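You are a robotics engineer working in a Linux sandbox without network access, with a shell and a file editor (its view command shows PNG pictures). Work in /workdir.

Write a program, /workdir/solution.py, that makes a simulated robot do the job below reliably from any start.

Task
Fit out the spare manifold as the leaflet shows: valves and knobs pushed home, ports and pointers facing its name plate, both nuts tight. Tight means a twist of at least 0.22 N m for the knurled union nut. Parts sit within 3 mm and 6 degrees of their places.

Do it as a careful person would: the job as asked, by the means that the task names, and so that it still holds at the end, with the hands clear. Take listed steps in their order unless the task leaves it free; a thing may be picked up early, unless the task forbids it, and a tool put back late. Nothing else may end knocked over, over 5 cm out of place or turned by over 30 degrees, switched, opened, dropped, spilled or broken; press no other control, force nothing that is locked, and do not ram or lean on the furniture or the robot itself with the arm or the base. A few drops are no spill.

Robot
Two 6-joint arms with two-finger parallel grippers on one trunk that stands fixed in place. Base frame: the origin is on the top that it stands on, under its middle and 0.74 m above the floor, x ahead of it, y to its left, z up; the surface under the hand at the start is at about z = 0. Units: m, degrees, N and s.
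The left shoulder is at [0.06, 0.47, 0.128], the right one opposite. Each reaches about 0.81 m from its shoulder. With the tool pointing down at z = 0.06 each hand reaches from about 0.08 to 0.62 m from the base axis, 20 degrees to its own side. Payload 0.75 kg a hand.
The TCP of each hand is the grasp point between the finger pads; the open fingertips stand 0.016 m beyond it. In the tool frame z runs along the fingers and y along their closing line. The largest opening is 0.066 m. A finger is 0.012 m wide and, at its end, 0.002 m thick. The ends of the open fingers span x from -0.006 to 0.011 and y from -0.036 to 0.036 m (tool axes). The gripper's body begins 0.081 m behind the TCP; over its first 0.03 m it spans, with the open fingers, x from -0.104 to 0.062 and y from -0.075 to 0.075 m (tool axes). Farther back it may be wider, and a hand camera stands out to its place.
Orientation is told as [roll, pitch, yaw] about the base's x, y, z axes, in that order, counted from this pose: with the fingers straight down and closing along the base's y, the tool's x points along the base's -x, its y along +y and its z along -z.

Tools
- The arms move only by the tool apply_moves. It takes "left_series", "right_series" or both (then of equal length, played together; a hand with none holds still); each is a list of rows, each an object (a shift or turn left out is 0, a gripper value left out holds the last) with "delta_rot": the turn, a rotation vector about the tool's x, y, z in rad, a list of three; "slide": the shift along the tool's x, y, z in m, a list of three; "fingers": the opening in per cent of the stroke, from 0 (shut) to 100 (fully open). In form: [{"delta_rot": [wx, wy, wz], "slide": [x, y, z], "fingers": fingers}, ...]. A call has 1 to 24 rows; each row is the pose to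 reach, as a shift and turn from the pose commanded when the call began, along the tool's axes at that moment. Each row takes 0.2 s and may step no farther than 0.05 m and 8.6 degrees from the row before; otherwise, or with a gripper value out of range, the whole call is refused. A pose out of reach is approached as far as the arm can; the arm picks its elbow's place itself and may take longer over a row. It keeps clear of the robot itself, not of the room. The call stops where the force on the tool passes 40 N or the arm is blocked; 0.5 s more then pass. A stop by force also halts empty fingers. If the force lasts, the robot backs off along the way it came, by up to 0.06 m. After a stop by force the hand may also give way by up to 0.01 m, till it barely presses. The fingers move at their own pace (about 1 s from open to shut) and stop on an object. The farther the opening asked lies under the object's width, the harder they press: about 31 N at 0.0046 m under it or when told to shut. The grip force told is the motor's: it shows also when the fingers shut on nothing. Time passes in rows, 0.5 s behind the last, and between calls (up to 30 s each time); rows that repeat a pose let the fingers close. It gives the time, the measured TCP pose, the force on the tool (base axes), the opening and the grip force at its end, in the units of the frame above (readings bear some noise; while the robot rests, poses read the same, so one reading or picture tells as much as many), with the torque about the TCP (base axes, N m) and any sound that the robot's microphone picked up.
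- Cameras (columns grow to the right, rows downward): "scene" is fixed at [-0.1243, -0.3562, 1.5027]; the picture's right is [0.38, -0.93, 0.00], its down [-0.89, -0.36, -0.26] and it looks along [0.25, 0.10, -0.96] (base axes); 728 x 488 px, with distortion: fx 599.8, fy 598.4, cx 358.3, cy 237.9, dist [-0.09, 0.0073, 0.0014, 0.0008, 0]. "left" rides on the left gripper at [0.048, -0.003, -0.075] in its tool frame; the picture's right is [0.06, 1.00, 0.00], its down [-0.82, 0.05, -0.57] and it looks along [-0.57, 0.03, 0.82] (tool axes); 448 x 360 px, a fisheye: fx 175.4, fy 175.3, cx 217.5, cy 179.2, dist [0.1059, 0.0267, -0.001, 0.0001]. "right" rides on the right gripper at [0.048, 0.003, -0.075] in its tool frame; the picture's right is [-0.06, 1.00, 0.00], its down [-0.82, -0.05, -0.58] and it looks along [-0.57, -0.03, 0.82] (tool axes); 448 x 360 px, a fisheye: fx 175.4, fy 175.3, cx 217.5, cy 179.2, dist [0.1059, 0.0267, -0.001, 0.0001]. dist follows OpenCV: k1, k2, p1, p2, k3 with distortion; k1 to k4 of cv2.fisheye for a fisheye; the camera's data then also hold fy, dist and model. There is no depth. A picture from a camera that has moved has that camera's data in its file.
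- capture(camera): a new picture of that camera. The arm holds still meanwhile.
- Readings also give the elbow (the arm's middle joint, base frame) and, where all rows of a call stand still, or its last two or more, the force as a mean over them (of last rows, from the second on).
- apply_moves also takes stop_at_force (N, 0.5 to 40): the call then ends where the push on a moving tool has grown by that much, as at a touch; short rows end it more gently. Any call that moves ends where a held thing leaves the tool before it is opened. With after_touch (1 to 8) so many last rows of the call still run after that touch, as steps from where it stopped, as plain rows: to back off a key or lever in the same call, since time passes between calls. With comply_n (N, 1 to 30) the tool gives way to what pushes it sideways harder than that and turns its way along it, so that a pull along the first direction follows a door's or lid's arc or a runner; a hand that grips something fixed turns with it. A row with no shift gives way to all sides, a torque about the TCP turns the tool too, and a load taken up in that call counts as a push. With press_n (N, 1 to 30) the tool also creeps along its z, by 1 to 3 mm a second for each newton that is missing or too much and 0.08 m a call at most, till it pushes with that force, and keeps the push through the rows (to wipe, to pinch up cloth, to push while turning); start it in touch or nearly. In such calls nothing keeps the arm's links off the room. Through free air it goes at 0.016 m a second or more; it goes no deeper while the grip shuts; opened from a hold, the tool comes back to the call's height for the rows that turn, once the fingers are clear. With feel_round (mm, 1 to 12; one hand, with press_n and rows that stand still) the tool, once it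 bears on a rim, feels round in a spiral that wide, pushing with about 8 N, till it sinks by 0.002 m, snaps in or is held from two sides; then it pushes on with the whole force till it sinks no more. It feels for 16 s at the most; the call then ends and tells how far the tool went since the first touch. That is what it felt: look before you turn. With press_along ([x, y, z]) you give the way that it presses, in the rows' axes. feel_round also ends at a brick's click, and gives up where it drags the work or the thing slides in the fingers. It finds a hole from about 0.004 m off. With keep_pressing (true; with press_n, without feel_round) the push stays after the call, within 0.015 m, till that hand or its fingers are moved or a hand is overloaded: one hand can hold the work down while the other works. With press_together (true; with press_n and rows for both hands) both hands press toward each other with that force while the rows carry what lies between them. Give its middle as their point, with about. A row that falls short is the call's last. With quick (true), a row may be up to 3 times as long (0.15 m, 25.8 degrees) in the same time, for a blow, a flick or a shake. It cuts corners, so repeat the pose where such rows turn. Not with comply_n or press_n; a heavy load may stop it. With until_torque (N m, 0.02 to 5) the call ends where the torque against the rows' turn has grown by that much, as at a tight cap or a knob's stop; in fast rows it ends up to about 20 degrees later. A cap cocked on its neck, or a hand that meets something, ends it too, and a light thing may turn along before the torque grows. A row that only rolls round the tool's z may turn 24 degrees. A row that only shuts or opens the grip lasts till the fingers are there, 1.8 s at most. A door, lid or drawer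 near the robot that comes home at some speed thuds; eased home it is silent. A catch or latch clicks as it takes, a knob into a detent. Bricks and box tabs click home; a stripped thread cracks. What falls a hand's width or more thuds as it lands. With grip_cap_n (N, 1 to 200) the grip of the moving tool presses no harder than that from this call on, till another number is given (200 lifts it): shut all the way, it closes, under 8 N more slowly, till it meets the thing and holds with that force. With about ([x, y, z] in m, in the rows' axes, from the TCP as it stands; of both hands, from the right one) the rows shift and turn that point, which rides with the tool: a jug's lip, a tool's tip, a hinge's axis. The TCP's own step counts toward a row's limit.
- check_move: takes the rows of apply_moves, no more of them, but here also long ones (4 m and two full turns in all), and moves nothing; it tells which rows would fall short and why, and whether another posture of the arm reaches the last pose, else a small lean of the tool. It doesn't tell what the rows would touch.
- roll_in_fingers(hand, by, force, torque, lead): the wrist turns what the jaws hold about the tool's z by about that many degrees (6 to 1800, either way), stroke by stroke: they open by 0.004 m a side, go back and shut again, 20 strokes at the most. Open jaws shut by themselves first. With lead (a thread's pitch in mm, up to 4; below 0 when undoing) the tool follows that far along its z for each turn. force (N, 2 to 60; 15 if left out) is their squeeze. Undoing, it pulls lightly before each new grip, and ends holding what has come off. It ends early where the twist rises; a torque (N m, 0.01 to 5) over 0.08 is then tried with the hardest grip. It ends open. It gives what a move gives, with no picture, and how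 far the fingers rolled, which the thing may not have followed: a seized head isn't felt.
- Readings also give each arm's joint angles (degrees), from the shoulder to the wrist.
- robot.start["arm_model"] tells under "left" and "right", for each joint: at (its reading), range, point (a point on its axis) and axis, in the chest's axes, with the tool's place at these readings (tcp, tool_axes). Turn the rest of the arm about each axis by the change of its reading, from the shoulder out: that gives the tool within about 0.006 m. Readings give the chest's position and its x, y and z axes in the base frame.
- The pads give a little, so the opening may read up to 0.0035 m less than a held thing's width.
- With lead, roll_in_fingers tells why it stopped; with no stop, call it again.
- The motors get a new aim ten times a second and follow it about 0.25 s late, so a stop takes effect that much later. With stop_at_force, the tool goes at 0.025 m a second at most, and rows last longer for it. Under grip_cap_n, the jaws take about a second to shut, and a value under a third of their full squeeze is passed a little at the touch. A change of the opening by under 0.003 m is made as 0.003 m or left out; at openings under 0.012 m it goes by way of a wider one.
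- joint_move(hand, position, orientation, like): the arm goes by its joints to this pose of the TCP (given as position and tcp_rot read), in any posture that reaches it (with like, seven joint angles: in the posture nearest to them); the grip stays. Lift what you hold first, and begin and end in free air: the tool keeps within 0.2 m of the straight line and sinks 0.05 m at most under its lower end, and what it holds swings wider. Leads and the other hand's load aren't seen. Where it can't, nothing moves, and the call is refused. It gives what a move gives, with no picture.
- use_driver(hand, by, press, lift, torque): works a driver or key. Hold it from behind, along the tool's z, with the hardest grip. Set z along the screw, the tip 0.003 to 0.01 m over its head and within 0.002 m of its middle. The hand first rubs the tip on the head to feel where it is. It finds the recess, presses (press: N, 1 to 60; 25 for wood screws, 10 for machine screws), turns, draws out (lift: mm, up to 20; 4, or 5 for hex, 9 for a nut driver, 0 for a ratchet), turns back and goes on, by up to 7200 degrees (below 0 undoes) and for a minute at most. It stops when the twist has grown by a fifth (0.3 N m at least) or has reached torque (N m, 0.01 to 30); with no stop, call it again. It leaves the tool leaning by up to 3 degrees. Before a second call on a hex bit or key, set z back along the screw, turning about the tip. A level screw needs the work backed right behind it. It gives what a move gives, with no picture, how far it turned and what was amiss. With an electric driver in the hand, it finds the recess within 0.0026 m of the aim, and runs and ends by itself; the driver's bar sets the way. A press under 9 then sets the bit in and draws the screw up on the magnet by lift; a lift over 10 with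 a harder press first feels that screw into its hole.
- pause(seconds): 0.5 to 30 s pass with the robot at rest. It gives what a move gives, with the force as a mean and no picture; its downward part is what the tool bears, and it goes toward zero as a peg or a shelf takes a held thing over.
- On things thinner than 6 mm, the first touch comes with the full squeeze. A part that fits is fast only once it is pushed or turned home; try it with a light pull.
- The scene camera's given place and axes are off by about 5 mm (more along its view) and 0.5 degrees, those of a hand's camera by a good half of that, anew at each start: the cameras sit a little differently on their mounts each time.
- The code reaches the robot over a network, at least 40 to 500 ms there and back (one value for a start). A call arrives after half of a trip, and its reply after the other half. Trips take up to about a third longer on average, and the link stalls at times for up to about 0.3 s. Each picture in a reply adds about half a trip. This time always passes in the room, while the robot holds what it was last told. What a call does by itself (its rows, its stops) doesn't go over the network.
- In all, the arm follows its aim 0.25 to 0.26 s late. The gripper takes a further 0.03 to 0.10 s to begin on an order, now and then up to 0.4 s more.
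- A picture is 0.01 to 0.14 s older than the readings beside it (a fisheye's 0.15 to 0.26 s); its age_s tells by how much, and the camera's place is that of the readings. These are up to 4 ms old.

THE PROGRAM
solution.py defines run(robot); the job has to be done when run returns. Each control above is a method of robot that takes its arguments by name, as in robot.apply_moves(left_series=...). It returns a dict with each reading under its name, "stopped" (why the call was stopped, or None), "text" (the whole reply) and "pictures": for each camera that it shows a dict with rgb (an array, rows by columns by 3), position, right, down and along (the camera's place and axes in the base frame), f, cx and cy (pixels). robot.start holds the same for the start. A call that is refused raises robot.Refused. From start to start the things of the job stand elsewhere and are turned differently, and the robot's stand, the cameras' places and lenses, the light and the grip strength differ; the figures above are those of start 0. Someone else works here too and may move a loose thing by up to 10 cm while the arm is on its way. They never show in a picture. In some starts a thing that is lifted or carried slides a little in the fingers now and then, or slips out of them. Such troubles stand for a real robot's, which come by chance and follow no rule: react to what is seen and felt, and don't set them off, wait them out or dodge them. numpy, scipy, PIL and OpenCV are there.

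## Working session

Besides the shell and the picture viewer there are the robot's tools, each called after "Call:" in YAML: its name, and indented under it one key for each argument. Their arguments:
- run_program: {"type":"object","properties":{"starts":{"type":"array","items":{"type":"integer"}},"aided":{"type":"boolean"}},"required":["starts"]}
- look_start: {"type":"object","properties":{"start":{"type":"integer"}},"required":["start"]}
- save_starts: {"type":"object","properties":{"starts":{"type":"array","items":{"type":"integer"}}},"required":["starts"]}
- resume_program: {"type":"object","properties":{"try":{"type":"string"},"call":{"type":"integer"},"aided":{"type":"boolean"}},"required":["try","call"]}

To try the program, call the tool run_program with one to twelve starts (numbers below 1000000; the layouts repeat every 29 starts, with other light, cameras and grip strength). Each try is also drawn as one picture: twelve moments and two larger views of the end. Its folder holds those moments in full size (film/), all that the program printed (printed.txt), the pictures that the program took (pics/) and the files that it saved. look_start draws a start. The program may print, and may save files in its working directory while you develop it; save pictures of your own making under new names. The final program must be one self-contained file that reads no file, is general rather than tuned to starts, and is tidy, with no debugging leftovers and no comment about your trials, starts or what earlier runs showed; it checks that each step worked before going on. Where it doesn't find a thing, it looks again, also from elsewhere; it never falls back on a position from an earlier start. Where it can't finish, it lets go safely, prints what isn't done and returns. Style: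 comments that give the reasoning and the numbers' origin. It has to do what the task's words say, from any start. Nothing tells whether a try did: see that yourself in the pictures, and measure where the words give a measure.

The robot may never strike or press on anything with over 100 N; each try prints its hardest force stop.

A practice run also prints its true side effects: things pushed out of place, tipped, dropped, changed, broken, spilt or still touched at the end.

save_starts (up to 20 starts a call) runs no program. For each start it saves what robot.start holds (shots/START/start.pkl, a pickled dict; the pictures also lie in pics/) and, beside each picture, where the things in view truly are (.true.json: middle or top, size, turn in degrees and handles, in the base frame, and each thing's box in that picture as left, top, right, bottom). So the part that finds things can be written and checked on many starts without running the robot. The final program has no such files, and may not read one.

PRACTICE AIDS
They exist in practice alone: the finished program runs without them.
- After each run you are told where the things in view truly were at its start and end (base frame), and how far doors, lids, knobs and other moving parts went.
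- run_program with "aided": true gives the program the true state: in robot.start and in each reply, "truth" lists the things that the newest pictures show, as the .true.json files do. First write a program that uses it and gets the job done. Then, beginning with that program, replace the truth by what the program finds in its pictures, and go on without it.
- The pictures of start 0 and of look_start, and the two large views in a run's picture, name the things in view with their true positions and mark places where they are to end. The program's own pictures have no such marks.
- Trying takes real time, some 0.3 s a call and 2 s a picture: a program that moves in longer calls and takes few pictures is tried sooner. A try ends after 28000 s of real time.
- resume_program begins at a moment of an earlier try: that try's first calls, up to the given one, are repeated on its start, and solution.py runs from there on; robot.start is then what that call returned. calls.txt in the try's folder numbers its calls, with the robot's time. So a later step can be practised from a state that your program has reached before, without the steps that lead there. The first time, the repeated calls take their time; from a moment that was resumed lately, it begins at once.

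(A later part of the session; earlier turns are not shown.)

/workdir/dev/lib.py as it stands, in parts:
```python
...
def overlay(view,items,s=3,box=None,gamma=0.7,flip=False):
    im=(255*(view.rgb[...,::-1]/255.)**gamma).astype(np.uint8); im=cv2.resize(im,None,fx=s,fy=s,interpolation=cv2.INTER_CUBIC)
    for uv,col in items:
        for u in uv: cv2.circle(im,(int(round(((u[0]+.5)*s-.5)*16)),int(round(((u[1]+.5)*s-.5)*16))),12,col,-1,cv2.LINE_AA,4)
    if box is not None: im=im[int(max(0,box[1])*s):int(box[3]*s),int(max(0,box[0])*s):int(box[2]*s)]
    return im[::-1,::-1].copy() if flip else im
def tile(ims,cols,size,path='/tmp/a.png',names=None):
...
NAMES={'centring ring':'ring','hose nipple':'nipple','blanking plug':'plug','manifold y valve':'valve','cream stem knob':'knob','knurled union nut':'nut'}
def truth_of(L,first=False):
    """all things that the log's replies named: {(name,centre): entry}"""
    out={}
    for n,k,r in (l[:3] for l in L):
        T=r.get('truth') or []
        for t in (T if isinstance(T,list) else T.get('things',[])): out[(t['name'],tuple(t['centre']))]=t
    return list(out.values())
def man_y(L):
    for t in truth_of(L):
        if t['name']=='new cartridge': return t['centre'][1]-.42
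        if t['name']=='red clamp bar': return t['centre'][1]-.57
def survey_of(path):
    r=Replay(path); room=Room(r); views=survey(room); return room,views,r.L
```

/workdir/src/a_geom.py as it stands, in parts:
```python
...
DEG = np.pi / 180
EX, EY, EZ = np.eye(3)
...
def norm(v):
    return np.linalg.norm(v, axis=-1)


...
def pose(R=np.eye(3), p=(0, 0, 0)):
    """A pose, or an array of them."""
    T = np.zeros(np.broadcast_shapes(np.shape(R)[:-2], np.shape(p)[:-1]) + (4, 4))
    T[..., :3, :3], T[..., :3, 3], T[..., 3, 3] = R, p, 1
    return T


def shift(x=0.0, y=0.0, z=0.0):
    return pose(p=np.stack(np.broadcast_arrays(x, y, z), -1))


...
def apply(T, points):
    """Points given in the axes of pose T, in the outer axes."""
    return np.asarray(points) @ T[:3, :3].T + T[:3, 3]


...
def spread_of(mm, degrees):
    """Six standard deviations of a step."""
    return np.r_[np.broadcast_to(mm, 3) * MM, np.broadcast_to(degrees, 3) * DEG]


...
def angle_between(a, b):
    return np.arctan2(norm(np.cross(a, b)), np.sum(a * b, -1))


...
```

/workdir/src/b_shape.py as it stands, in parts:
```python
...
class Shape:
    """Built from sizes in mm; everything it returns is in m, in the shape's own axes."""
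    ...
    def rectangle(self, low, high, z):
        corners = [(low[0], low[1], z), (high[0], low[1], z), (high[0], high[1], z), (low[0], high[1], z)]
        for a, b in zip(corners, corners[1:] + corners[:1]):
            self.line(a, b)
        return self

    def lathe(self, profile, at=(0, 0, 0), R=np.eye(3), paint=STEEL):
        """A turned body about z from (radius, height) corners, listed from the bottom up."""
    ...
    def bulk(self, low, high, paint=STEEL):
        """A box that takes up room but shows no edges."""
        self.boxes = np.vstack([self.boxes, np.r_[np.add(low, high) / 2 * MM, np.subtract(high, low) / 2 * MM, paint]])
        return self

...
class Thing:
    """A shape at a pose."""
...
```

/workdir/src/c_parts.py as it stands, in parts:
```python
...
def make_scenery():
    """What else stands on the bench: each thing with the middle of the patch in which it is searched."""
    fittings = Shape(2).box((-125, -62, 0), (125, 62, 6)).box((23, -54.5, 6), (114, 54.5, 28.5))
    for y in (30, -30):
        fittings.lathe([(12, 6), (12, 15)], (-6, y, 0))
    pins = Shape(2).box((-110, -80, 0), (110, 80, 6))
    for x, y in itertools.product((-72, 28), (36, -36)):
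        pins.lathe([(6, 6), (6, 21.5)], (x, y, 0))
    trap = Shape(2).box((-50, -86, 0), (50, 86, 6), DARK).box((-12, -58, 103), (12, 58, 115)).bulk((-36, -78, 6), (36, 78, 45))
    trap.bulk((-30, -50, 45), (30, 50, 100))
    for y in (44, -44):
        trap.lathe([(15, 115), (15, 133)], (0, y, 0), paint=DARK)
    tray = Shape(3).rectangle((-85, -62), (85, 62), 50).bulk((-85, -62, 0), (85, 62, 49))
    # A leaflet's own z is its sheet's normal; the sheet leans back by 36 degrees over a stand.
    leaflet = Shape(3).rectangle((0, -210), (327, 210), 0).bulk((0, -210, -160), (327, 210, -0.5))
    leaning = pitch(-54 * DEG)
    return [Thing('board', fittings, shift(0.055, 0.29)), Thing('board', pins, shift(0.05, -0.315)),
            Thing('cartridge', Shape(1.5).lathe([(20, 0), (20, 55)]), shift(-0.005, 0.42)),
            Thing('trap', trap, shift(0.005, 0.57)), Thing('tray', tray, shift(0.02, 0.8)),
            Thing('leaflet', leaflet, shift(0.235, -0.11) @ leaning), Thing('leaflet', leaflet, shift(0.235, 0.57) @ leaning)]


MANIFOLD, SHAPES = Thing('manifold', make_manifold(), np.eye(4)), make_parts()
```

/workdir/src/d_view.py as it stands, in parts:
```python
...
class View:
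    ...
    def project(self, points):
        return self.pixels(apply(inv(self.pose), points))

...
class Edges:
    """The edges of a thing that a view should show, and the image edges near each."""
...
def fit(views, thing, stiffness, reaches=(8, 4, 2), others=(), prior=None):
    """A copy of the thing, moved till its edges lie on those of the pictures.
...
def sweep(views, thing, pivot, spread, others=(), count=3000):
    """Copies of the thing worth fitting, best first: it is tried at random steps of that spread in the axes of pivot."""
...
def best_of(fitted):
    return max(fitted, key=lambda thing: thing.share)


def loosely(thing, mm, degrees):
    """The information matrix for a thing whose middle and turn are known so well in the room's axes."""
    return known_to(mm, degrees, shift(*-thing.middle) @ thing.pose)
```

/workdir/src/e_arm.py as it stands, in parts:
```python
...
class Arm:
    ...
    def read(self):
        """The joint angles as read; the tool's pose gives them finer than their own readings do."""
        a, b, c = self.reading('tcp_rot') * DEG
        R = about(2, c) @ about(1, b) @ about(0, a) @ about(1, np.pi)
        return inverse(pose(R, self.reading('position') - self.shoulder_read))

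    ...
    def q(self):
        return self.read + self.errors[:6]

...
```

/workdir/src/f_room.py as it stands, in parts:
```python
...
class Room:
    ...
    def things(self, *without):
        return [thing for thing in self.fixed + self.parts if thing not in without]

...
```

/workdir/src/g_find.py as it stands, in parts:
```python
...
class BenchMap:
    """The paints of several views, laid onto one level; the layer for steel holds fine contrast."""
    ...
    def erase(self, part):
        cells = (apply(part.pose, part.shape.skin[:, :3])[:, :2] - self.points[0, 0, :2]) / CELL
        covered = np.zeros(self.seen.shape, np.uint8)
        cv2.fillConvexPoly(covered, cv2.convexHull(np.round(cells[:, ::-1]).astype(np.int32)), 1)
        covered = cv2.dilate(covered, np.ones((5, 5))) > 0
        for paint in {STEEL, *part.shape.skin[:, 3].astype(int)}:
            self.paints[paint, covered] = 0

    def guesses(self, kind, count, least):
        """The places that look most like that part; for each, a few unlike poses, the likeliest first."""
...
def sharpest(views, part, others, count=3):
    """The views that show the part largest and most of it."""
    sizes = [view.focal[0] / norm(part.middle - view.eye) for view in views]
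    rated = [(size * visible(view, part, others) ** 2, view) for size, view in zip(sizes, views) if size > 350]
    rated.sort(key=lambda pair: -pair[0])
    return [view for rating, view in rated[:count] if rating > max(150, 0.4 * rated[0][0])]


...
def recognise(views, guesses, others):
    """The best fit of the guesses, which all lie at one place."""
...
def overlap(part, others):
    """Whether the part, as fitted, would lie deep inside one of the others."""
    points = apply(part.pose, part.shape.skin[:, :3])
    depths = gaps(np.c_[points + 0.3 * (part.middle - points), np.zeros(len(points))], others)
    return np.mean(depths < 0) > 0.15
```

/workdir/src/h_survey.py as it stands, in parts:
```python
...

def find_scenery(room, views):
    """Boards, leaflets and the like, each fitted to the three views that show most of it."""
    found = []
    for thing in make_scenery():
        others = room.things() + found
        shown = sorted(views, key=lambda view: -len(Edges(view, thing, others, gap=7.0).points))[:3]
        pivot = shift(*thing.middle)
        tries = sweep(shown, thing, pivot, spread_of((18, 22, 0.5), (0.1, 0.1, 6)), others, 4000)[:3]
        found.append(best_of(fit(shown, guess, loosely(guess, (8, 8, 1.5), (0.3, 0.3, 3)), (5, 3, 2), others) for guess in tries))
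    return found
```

```bash
cd /workdir; python - <<'EOF'
p='src/c_parts.py'; s=open(p).read()
a=s.index("    return [Thing('board', fittings"); b=s.index("MANIFOLD, SHAPES")
s=s[:a]+'''    return [(Thing('board', fittings, shift(0.055, 0.29)), (18, 22, 6)),
            (Thing('board', pins, shift(0.05, -0.315)), (22, 22, 8)),
            (Thing('cartridge', Shape(1.5).lathe([(20, 0), (20, 55)]), shift(0, 0.42)), (25, 25, 1)),
            (Thing('trap', trap, shift(0, 0.57)), (20, 20, 4)),
            (Thing('tray', tray, shift(0.02, 0.79)), (20, 30, 5)),
            (Thing('leaflet', leaflet, shift(0.235, -0.04) @ leaning), (15, 60, 2.5)),
            (Thing('leaflet', leaflet, shift(0.24, 0.57) @ leaning), (15, 40, 2.5))]


'''+s[b:]
s=s.replace('''"""What else stands on the bench: each thing with the middle of the patch in which it is searched."""''','''"""What else stands on the bench, each with how widely it is searched from there (mm in x and y, degrees)."""''')
open(p,'w').write(s)
p='src/h_survey.py'; s=open(p).read()
a=s.index("def find_scenery")
s=s[:a]+'''def find_scenery(room, views):
    """Boards, leaflets and the like, each fitted to the four views that show most of it."""
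    found = []
    for thing, (x, y, degrees) in make_scenery():
        others = room.things() + found
        shown = sorted(views, key=lambda view: -len(Edges(view, thing, others, gap=7.0).points))[:4]
        tries = sweep(shown, thing, shift(*thing.middle), spread_of((x, y, 0.5), (0.1, 0.1, degrees)), others, 6000)[:4]
        found.append(best_of(fit(shown, guess, loosely(guess, (8, 8, 1.5), (0.3, 0.3, 3)), (5, 3, 2), others) for guess in tries))
    return found
'''
open(p,'w').write(s)
EOF
cd dev; cat > t1.py <<'EOF'
from lib import *
ims=[]
for p in sorted(glob.glob('/workdir/runs/015*')):
    room,V,L=survey_of(p); ym=man_y(L); B=shift(-.28,-ym,0); t=time.process_time()
    F=find_scenery(room,V); s=''
    for f in F[4:]: s+=' | %s %.2f %s'%(f.kind[:4],f.share,(f.pose[:2,3]*1e3).round())
    print(p[-2:],s,'%.1f'%(time.process_time()-t))
    ims.append(overlay(V[0],[(Edges(V[0],f,gap=5).uv,(0,255,0)) for f in F],2))
tile(ims[1:7],3,(560,376))
EOF
export OMP_NUM_THREADS=1; python t1.py
```

```text
t0  | tray 0.66 [ 23. 800.] | leaf 0.64 [ 228. -111.] | leaf 0.76 [246. 577.] 1.7
t1  | tray 0.59 [ 18. 784.] | leaf 0.67 [220. -54.] | leaf 0.67 [244. 580.] 1.8
t2  | tray 0.38 [ 42. 759.] | leaf 0.65 [242.   1.] | leaf 0.63 [245. 575.] 1.8
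t3  | tray 0.63 [ 25. 801.] | leaf 0.66 [225.  89.] | leaf 0.75 [243. 576.] 1.5
t4  | tray 0.69 [ 28. 767.] | leaf 0.68 [230. -35.] | leaf 0.70 [244. 576.] 1.7
t5  | tray 0.62 [ 27. 793.] | leaf 0.62 [244.  -2.] | leaf 0.72 [245. 574.] 1.6
t6  | tray 0.30 [ 19. 726.] | leaf 0.60 [222. -34.] | leaf 0.58 [242. 583.] 1.6
t7  | tray 0.66 [ 22. 791.] | leaf 0.65 [234.   3.] | leaf 0.54 [242. 576.] 1.7
t8  | tray 0.54 [ 33. 755.] | leaf 0.67 [245.  -2.] | leaf 0.61 [243. 583.] 1.6
t9  | tray 0.63 [ 20. 764.] | leaf 0.64 [244.  -1.] | leaf 0.61 [241. 577.] 1.5
```

View /tmp/a.png

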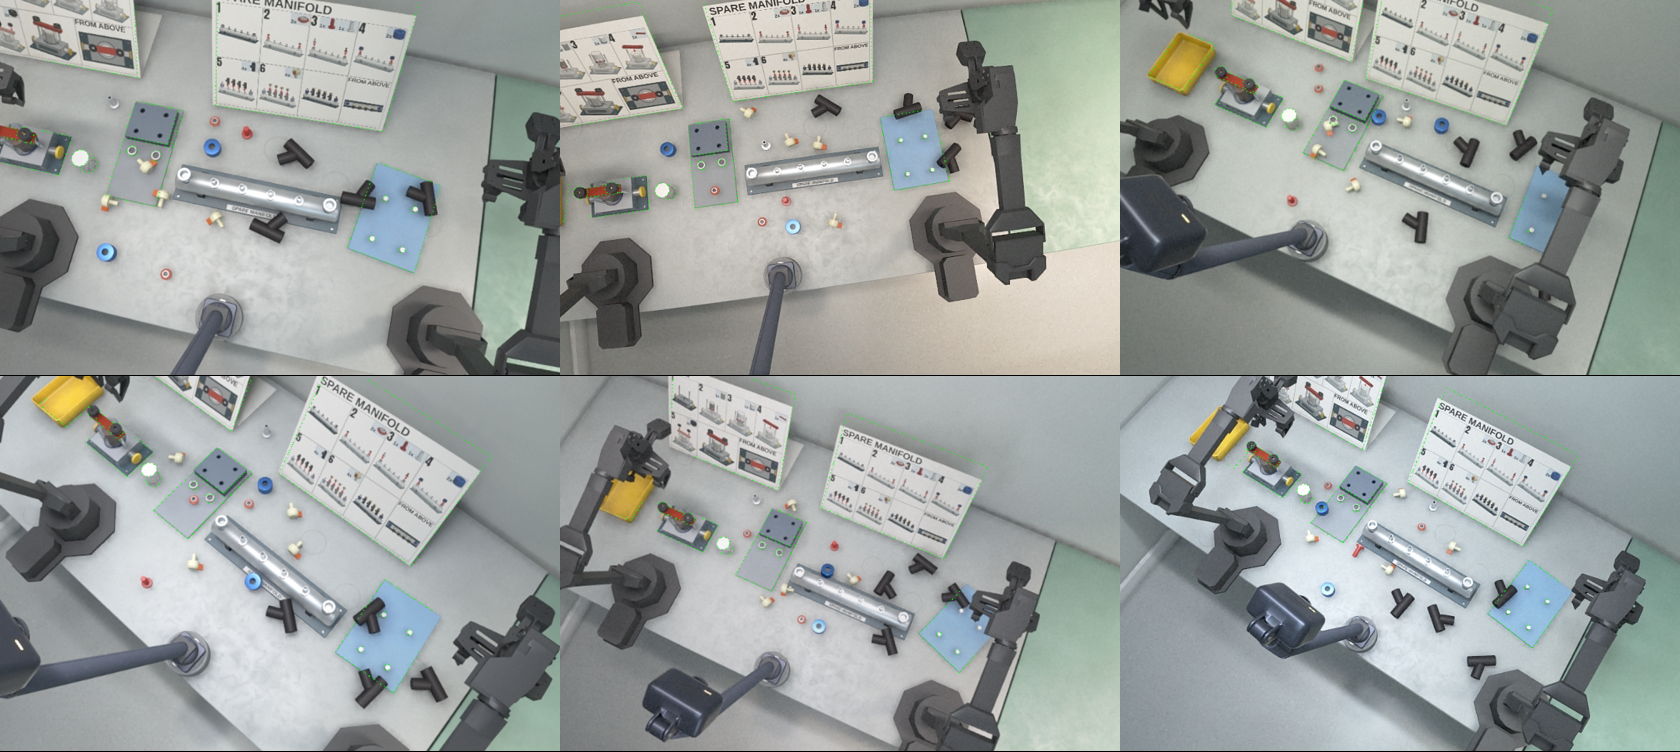

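```bash
cd /workdir; python - <<'EOF'
p='src/c_parts.py'; s=open(p).read()
s=s.replace("    tray = Shape(3).rectangle((-85, -62), (85, 62), 50).bulk((-85, -62, 0), (85, 62, 49))\n","").replace("            (Thing('tray', tray, shift(0.02, 0.79)), (20, 30, 5)),\n","")
s=s.replace("rectangle((0, -210), (327, 210), 0)","rectangle((0, -210), (297, 210), 0)").replace("shift(0.235, -0.04) @ leaning), (15, 60, 2.5)","shift(0.235, -0.01) @ leaning), (15, 70, 2.5)")
open(p,'w').write(s)
EOF
cd dev; cat > t3.py <<'EOF'
from lib import *
def check(part,tr,B):
    c=min((t for t in tr if NAMES.get(t['name'])==part.kind),key=lambda t:norm(apply(B,t['centre'])-part.middle))
    return c,(part.middle-apply(B,c['centre']))*1e3,angle_between(part.pose[:3,2],EZ)/DEG-c['tilt']
if __name__=='__main__':
  ims=[];names=[]
  for p in sorted(glob.glob('/workdir/runs/'+sys.argv[1]+'*')):
    room,V,L=survey_of(p); B=shift(-.28,-man_y(L),0); room.fixed+=find_scenery(room,V); tr=truth_of(L); t=time.process_time()
    bench=BenchMap(V,(-.32,-.6),(.38,.62),room.things()); t1=time.process_time(); line=''
    for kinds in (('valve',),('nut',),('knob',),('plug','ring'),('nipple',)):
        C=[recognise(V,g,room.things()) for k in kinds for g in bench.guesses(k,COUNTS[k]+(4 if k=='nipple' else 3 if len(kinds)>1 else 2),.08)]
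        for part in sorted(C,key=lambda p:-p.quality):
            c,e,dt=check(part,tr,B); ov=overlap(part,room.things()); take=sum(q.kind==part.kind for q in room.parts)<COUNTS[part.kind] and not ov
            true=norm(e)<15
            if take: room.parts.append(part); bench.erase(part)
            line+=' %s%s%.0f/%.0f'%(part.kind[:2] if true else part.kind[:2].upper(),'' if take else '~' if ov else '-',part.share*100,part.colour*100)
            if true and (norm(e)>4 or abs(dt)>8): line+='[%.0fmm %.0fd]'%(norm(e),dt)
            if true!=take or true and(norm(e)>4 or abs(dt)>8 or part.quality<.4):
                v=sharpest(V,part,room.things(part))
                if v: ed=Edges(v[0],part,gap=2); u=v[0].project(part.middle); ims.append(overlay(v[0],[(ed.uv,(0,255,0))],4,(*(u-36),*(u+36)))); names.append(p.split('start')[1]+part.kind)
    print(p.split('start')[1],line,'| %.1f %.1f'%(t1-t,time.process_time()-t1))
  if ims: tile(ims[:32],8,(190,190),names=names)
EOF
export OMP_NUM_THREADS=1; python t3.py 015
```

```text
0  va82/89 va80/90 va77/93 va78/88 VA~47/61 VA~32/67 nu79/84 nu~80/81 nu82/78 nu~82/78 kn57/81 kn60/77 kn53/80 kn50/82 KN~41/61 KN~32/64 pl76/89 pl~76/89 ri77/78 ri78/70 RI~62/46 PL~59/48 PL~51/48 RI-22/18 RI~0/0 ni51/95 NI-24/99 NI-19/100 NI-19/100 NI-15/100 | 0.8 7.6
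1  va79/91 va~79/91 va76/94 va70/89 va74/83 VA~31/68 nu80/79 nu~79/79 nu77/77 nu~76/77 kn59/92 kn56/85 kn54/84 kn44/83 KN~35/69 KN~37/65 pl79/90 pl~77/89 ri80/71 ri77/71 PL~62/50 RI~61/46 PL~57/48 RI~12/15 RI~13/13 ni57/99 NI~33/100 NI-24/100 NI-22/100 NI-0/0 | 0.9 8.3
2  va80/91 va81/89 va77/88 va71/86 VA~26/58 VA~24/63 nu75/82 nu~74/81 nu~74/81 nu73/79 kn54/82 kn53/82 kn52/81 kn48/80 KN~34/62 KN~34/57 pl77/92 pl~77/92 ri77/82 ri77/65 PL~55/51 PL~59/46 RI~54/49 RI-12/19 RI-11/20 ni61/97 NI-26/100 NI-25/100 NI-21/97 NI-19/100 | 0.8 8.4
3  va80/91 va80/90 va78/90 va70/90 VA~27/67 VA~25/68 nu82/86 nu~82/86 nu82/81 nu~81/81 kn63/86 kn57/86 kn56/86 kn58/81 KN~39/63 KN~32/66 pl78/89 pl~78/89 ri77/71 ri81/67 PL~60/50 PL~61/48 RI~58/46 RI-13/15 RI-13/14 ni58/98 NI-35/97 NI-32/100 NI~26/100 NI-24/100 | 1.0 9.1
4  va84/93 va79/89 va75/94 va80/85 VA~31/71 VA~30/67 nu79/78 nu~78/78 nu70/71[6mm -1d] nu~39/62[3mm 159d] kn53/82 kn52/80 kn49/82 kn50/79 KN~36/64 KN~34/63 pl77/89 pl~75/90 ri77/82 ri83/70 PL~70/49 RI~65/48 PL~55/53 RI-15/18 RI~11/12 NI33/98 NI-25/91 NI-22/100 NI-23/91 NI-16/100 | 0.9 9.0
5  va83/90 va78/89 va76/86 va74/88 VA~27/64 VA~26/65 nu81/78 nu~81/78 nu78/79 nu~38/76[5mm 150d] kn57/84 kn51/78 kn50/80 kn49/77 KN~43/66 KN~32/65 pl74/89 pl~74/89 ri75/65 ri72/66 PL~58/48 PL~59/45 RI~50/48 RI-15/11 RI~9/16 ni52/99 NI~36/98 NI-23/100 NI-23/95 NI-21/100 | 1.0 9.0
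6  va84/90 va77/90 va77/85 va73/87 VA~29/60 VA~24/58 nu78/66 nu~78/66 nu69/68 nu~67/68 kn55/83 kn50/80 kn51/78 kn45/85 KN~37/63 KN~29/67 ri76/71 pl61/86 ri67/62 pl~43/75[6mm -18d] PL~62/51 PL~59/45 RI~29/35 RI~32/29 RI-10/14 ni50/99 NI-33/83 NI~26/98 NI-20/100 NI-18/100 | 0.8 9.1
7  va79/87 va73/87 va67/86 va67/80 VA~30/64 VA~27/57 nu85/80 nu~84/79 nu~84/79 nu78/79 kn53/81 kn50/82 kn47/80 kn46/81 KN~41/63 KN~29/64 pl77/89 pl~76/89 ri75/69 ri73/64 PL~64/51 PL~58/44 RI~55/41 RI-11/15 RI-10/10 ni61/99 NI~40/97 NI~30/100 NI~29/100 NI-17/100 | 0.9 8.9
8  va75/90 va77/88 va72/89 va69/87 VA~29/73 VA~29/66 nu83/79 nu~83/79 nu~83/79 nu73/67 kn54/71 kn54/70 kn52/70 KN~41/57 KN~38/57 KN~37/55 ri81/76 pl71/87 ri82/73 PL~65/54 PL~63/52 PL~42/73 RI~31/37 RI~26/25 RI-13/16 ni62/98 NI~31/100 NI-30/99 NI-25/93 NI-21/100 | 0.9 8.7
9  va84/93 va77/90 va77/88 va75/86 VA~25/66 VA~24/59 nu83/81 nu~83/79 nu73/84 nu~73/84 kn58/76 kn49/69[4mm -1d] kn46/66 kn51/60 KN~34/57 KN~31/55 pl77/91 ri~74/66[2mm 9d] pl~57/83[4mm 12d] ri~71/64 RI~56/50 PL-57/49 PL-57/47 RI12/17 RI13/14 NI35/100 NI~31/100 NI~34/91 NI~30/100 NI-25/100 | 0.9 8.6
```

```bash
cd /workdir && ls -la . src dev runs | head -100 && wc -l src/*.py dev/*.py
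```

```text
.:
total 104
drwxr-xr-x  9 agent agent  4096 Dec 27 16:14 .
drwxr-xr-x 22 root  root   4096 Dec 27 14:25 ..
drwxr-xr-x  2 agent agent  4096 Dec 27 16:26 dev
drwxr-xr-x  3 agent agent  4096 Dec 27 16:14 old
drwxr-xr-x  2 agent agent  4096 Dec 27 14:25 pics
drwxr-xr-x 26 agent agent  4096 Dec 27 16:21 runs
drwxr-xr-x 42 agent agent  4096 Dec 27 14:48 shots
-rw-r--r--  1 agent agent 58551 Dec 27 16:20 solution.py
drwxr-xr-x  2 agent agent  4096 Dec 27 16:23 src
drwxr-xr-x  3 agent agent  4096 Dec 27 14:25 start0

dev:
total 340
drwxr-xr-x 2 agent agent   4096 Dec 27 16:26 .
drwxr-xr-x 9 agent agent   4096 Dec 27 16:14 ..
-rw-r--r-- 1 agent agent   4119 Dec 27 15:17 ba.py
-rw-r--r-- 1 agent agent   1542 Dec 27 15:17 ba_finger.py
-rw-r--r-- 1 agent agent   2753 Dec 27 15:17 ba_man.py
-rw-r--r-- 1 agent agent   3592 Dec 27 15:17 ba_part.py
-rw-r--r-- 1 agent agent   1439 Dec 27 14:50 base.py
-rw-r--r-- 1 agent agent    258 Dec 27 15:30 build.py
-rw-r--r-- 1 agent agent   1671 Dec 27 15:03 cam.py
-rw-r--r-- 1 agent agent    694 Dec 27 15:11 kerr.py
-rw-r--r-- 1 agent agent   1325 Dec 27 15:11 kerr2.py
-rw-r--r-- 1 agent agent   1449 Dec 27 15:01 kin.py
-rw-r--r-- 1 agent agent   4067 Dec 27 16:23 lib.py
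-rw-r--r-- 1 agent agent    940 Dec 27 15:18 man.pkl
-rw-r--r-- 1 agent agent    742 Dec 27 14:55 mont.py
-rw-r--r-- 1 agent agent   1502 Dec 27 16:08 ortho.py
-rw-r--r-- 1 agent agent 207355 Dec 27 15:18 poses.pkl
-rw-r--r-- 1 agent agent    369 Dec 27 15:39 shots.py
-rw-r--r-- 1 agent agent    436 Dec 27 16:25 t1.py
-rw-r--r-- 1 agent agent    340 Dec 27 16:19 t2.py
-rw-r--r-- 1 agent agent   1784 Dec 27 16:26 t3.py
-rw-r--r-- 1 agent agent   1394 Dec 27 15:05 tri.py
-rw-r--r-- 1 agent agent   2873 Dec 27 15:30 x1.py
-rw-r--r-- 1 agent agent   1581 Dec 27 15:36 x2.py
-rw-r--r-- 1 agent agent   3091 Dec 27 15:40 x3.py
-rw-r--r-- 1 agent agent   3139 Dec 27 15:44 x4.py
-rw-r--r-- 1 agent agent   1994 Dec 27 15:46 x5.py
-rw-r--r-- 1 agent agent   2608 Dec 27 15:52 x6.py
-rw-r--r-- 1 agent agent   1511 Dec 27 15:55 x7.py
-rw-r--r-- 1 agent agent    788 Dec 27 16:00 x8.py
-rw-r--r-- 1 agent agent    259 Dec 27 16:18 x9.py
-rw-r--r-- 1 agent agent   4771 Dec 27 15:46 x_exp.py
-rw-r--r-- 1 agent agent    577 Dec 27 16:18 x_log.py

runs:
total 104
drwxr-xr-x 26 agent agent 4096 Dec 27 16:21 .
drwxr-xr-x  9 agent agent 4096 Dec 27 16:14 ..
drwxr-xr-x  4 agent agent 4096 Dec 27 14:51 003_start0
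drwxr-xr-x  4 agent agent 4096 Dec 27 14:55 004_start0
drwxr-xr-x  4 agent agent 4096 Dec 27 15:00 005_start0
drwxr-xr-x  4 agent agent 4096 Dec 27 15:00 005_start1
drwxr-xr-x  4 agent agent 4096 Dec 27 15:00 005_start3
drwxr-xr-x  4 agent agent 4096 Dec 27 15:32 006_start0
drwxr-xr-x  4 agent agent 4096 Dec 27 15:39 007_start0
drwxr-xr-x  4 agent agent 4096 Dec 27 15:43 008_start0
drwxr-xr-x  4 agent agent 4096 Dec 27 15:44 009_start0
drwxr-xr-x  4 agent agent 4096 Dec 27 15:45 010_start0
drwxr-xr-x  4 agent agent 4096 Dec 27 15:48 011_start0
drwxr-xr-x  4 agent agent 4096 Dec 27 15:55 012_start0
drwxr-xr-x  4 agent agent 4096 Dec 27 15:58 013_start0
drwxr-xr-x  3 agent agent 4096 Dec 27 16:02 014_start0
drwxr-xr-x  4 agent agent 4096 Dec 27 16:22 015_start0
drwxr-xr-x  4 agent agent 4096 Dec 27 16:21 015_start1
drwxr-xr-x  4 agent agent 4096 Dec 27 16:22 015_start2
drwxr-xr-x  4 agent agent 4096 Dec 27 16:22 015_start3
drwxr-xr-x  4 agent agent 4096 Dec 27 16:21 015_start4
drwxr-xr-x  4 agent agent 4096 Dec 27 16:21 015_start5
drwxr-xr-x  4 agent agent 4096 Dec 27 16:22 015_start6
drwxr-xr-x  4 agent agent 4096 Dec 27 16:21 015_start7
drwxr-xr-x  4 agent agent 4096 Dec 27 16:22 015_start8
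drwxr-xr-x  4 agent agent 4096 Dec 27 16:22 015_start9

src:
total 84
drwxr-xr-x 2 agent agent  4096 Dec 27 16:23 .
drwxr-xr-x 9 agent agent  4096 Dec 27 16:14 ..
-rw-r--r-- 1 agent agent  3592 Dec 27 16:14 a_geom.py
-rw-r--r-- 1 agent agent 11251 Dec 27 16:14 b_shape.py
-rw-r--r-- 1 agent agent  3939 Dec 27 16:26 c_parts.py
-rw-r--r-- 1 agent agent 13219 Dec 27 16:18 d_view.py
-rw-r--r-- 1 agent agent 15620 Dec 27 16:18 e_arm.py
-rw-r--r-- 1 agent agent  6817 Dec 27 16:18 f_room.py
-rw-r--r-- 1 agent agent 10153 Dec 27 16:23 g_find.py
-rw-r--r-- 1 agent agent  3848 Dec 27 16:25 h_survey.py
   130 src/a_geom.py
   215 src/b_shape.py
    62 src/c_parts.py
   241 src/d_view.py
   288 src/e_arm.py
   125 src/f_room.py
   177 src/g_find.py
    82 src/h_survey.py
    67 dev/ba.py
    29 dev/ba_finger.py
    39 dev/ba_man.py
    48 dev/ba_part.py
    31 dev/base.py
     4 dev/build.py
    30 dev/cam.py
    12 dev/kerr.py
    22 dev/kerr2.py
    29 dev/kin.py
    72 dev/lib.py
    15 dev/mont.py
    21 dev/ortho.py
     6 dev/shots.py
     9 dev/t1.py
     5 dev/t2.py
    22 dev/t3.py
    19 dev/tri.py
    48 dev/x1.py
    21 dev/x2.py
    33 dev/x3.py
    32 dev/x4.py
    27 dev/x5.py
    31 dev/x6.py
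    22 dev/x7.py
    13 dev/x8.py
     3 dev/x9.py
    70 dev/x_exp.py
    11 dev/x_log.py
  2111 total
```

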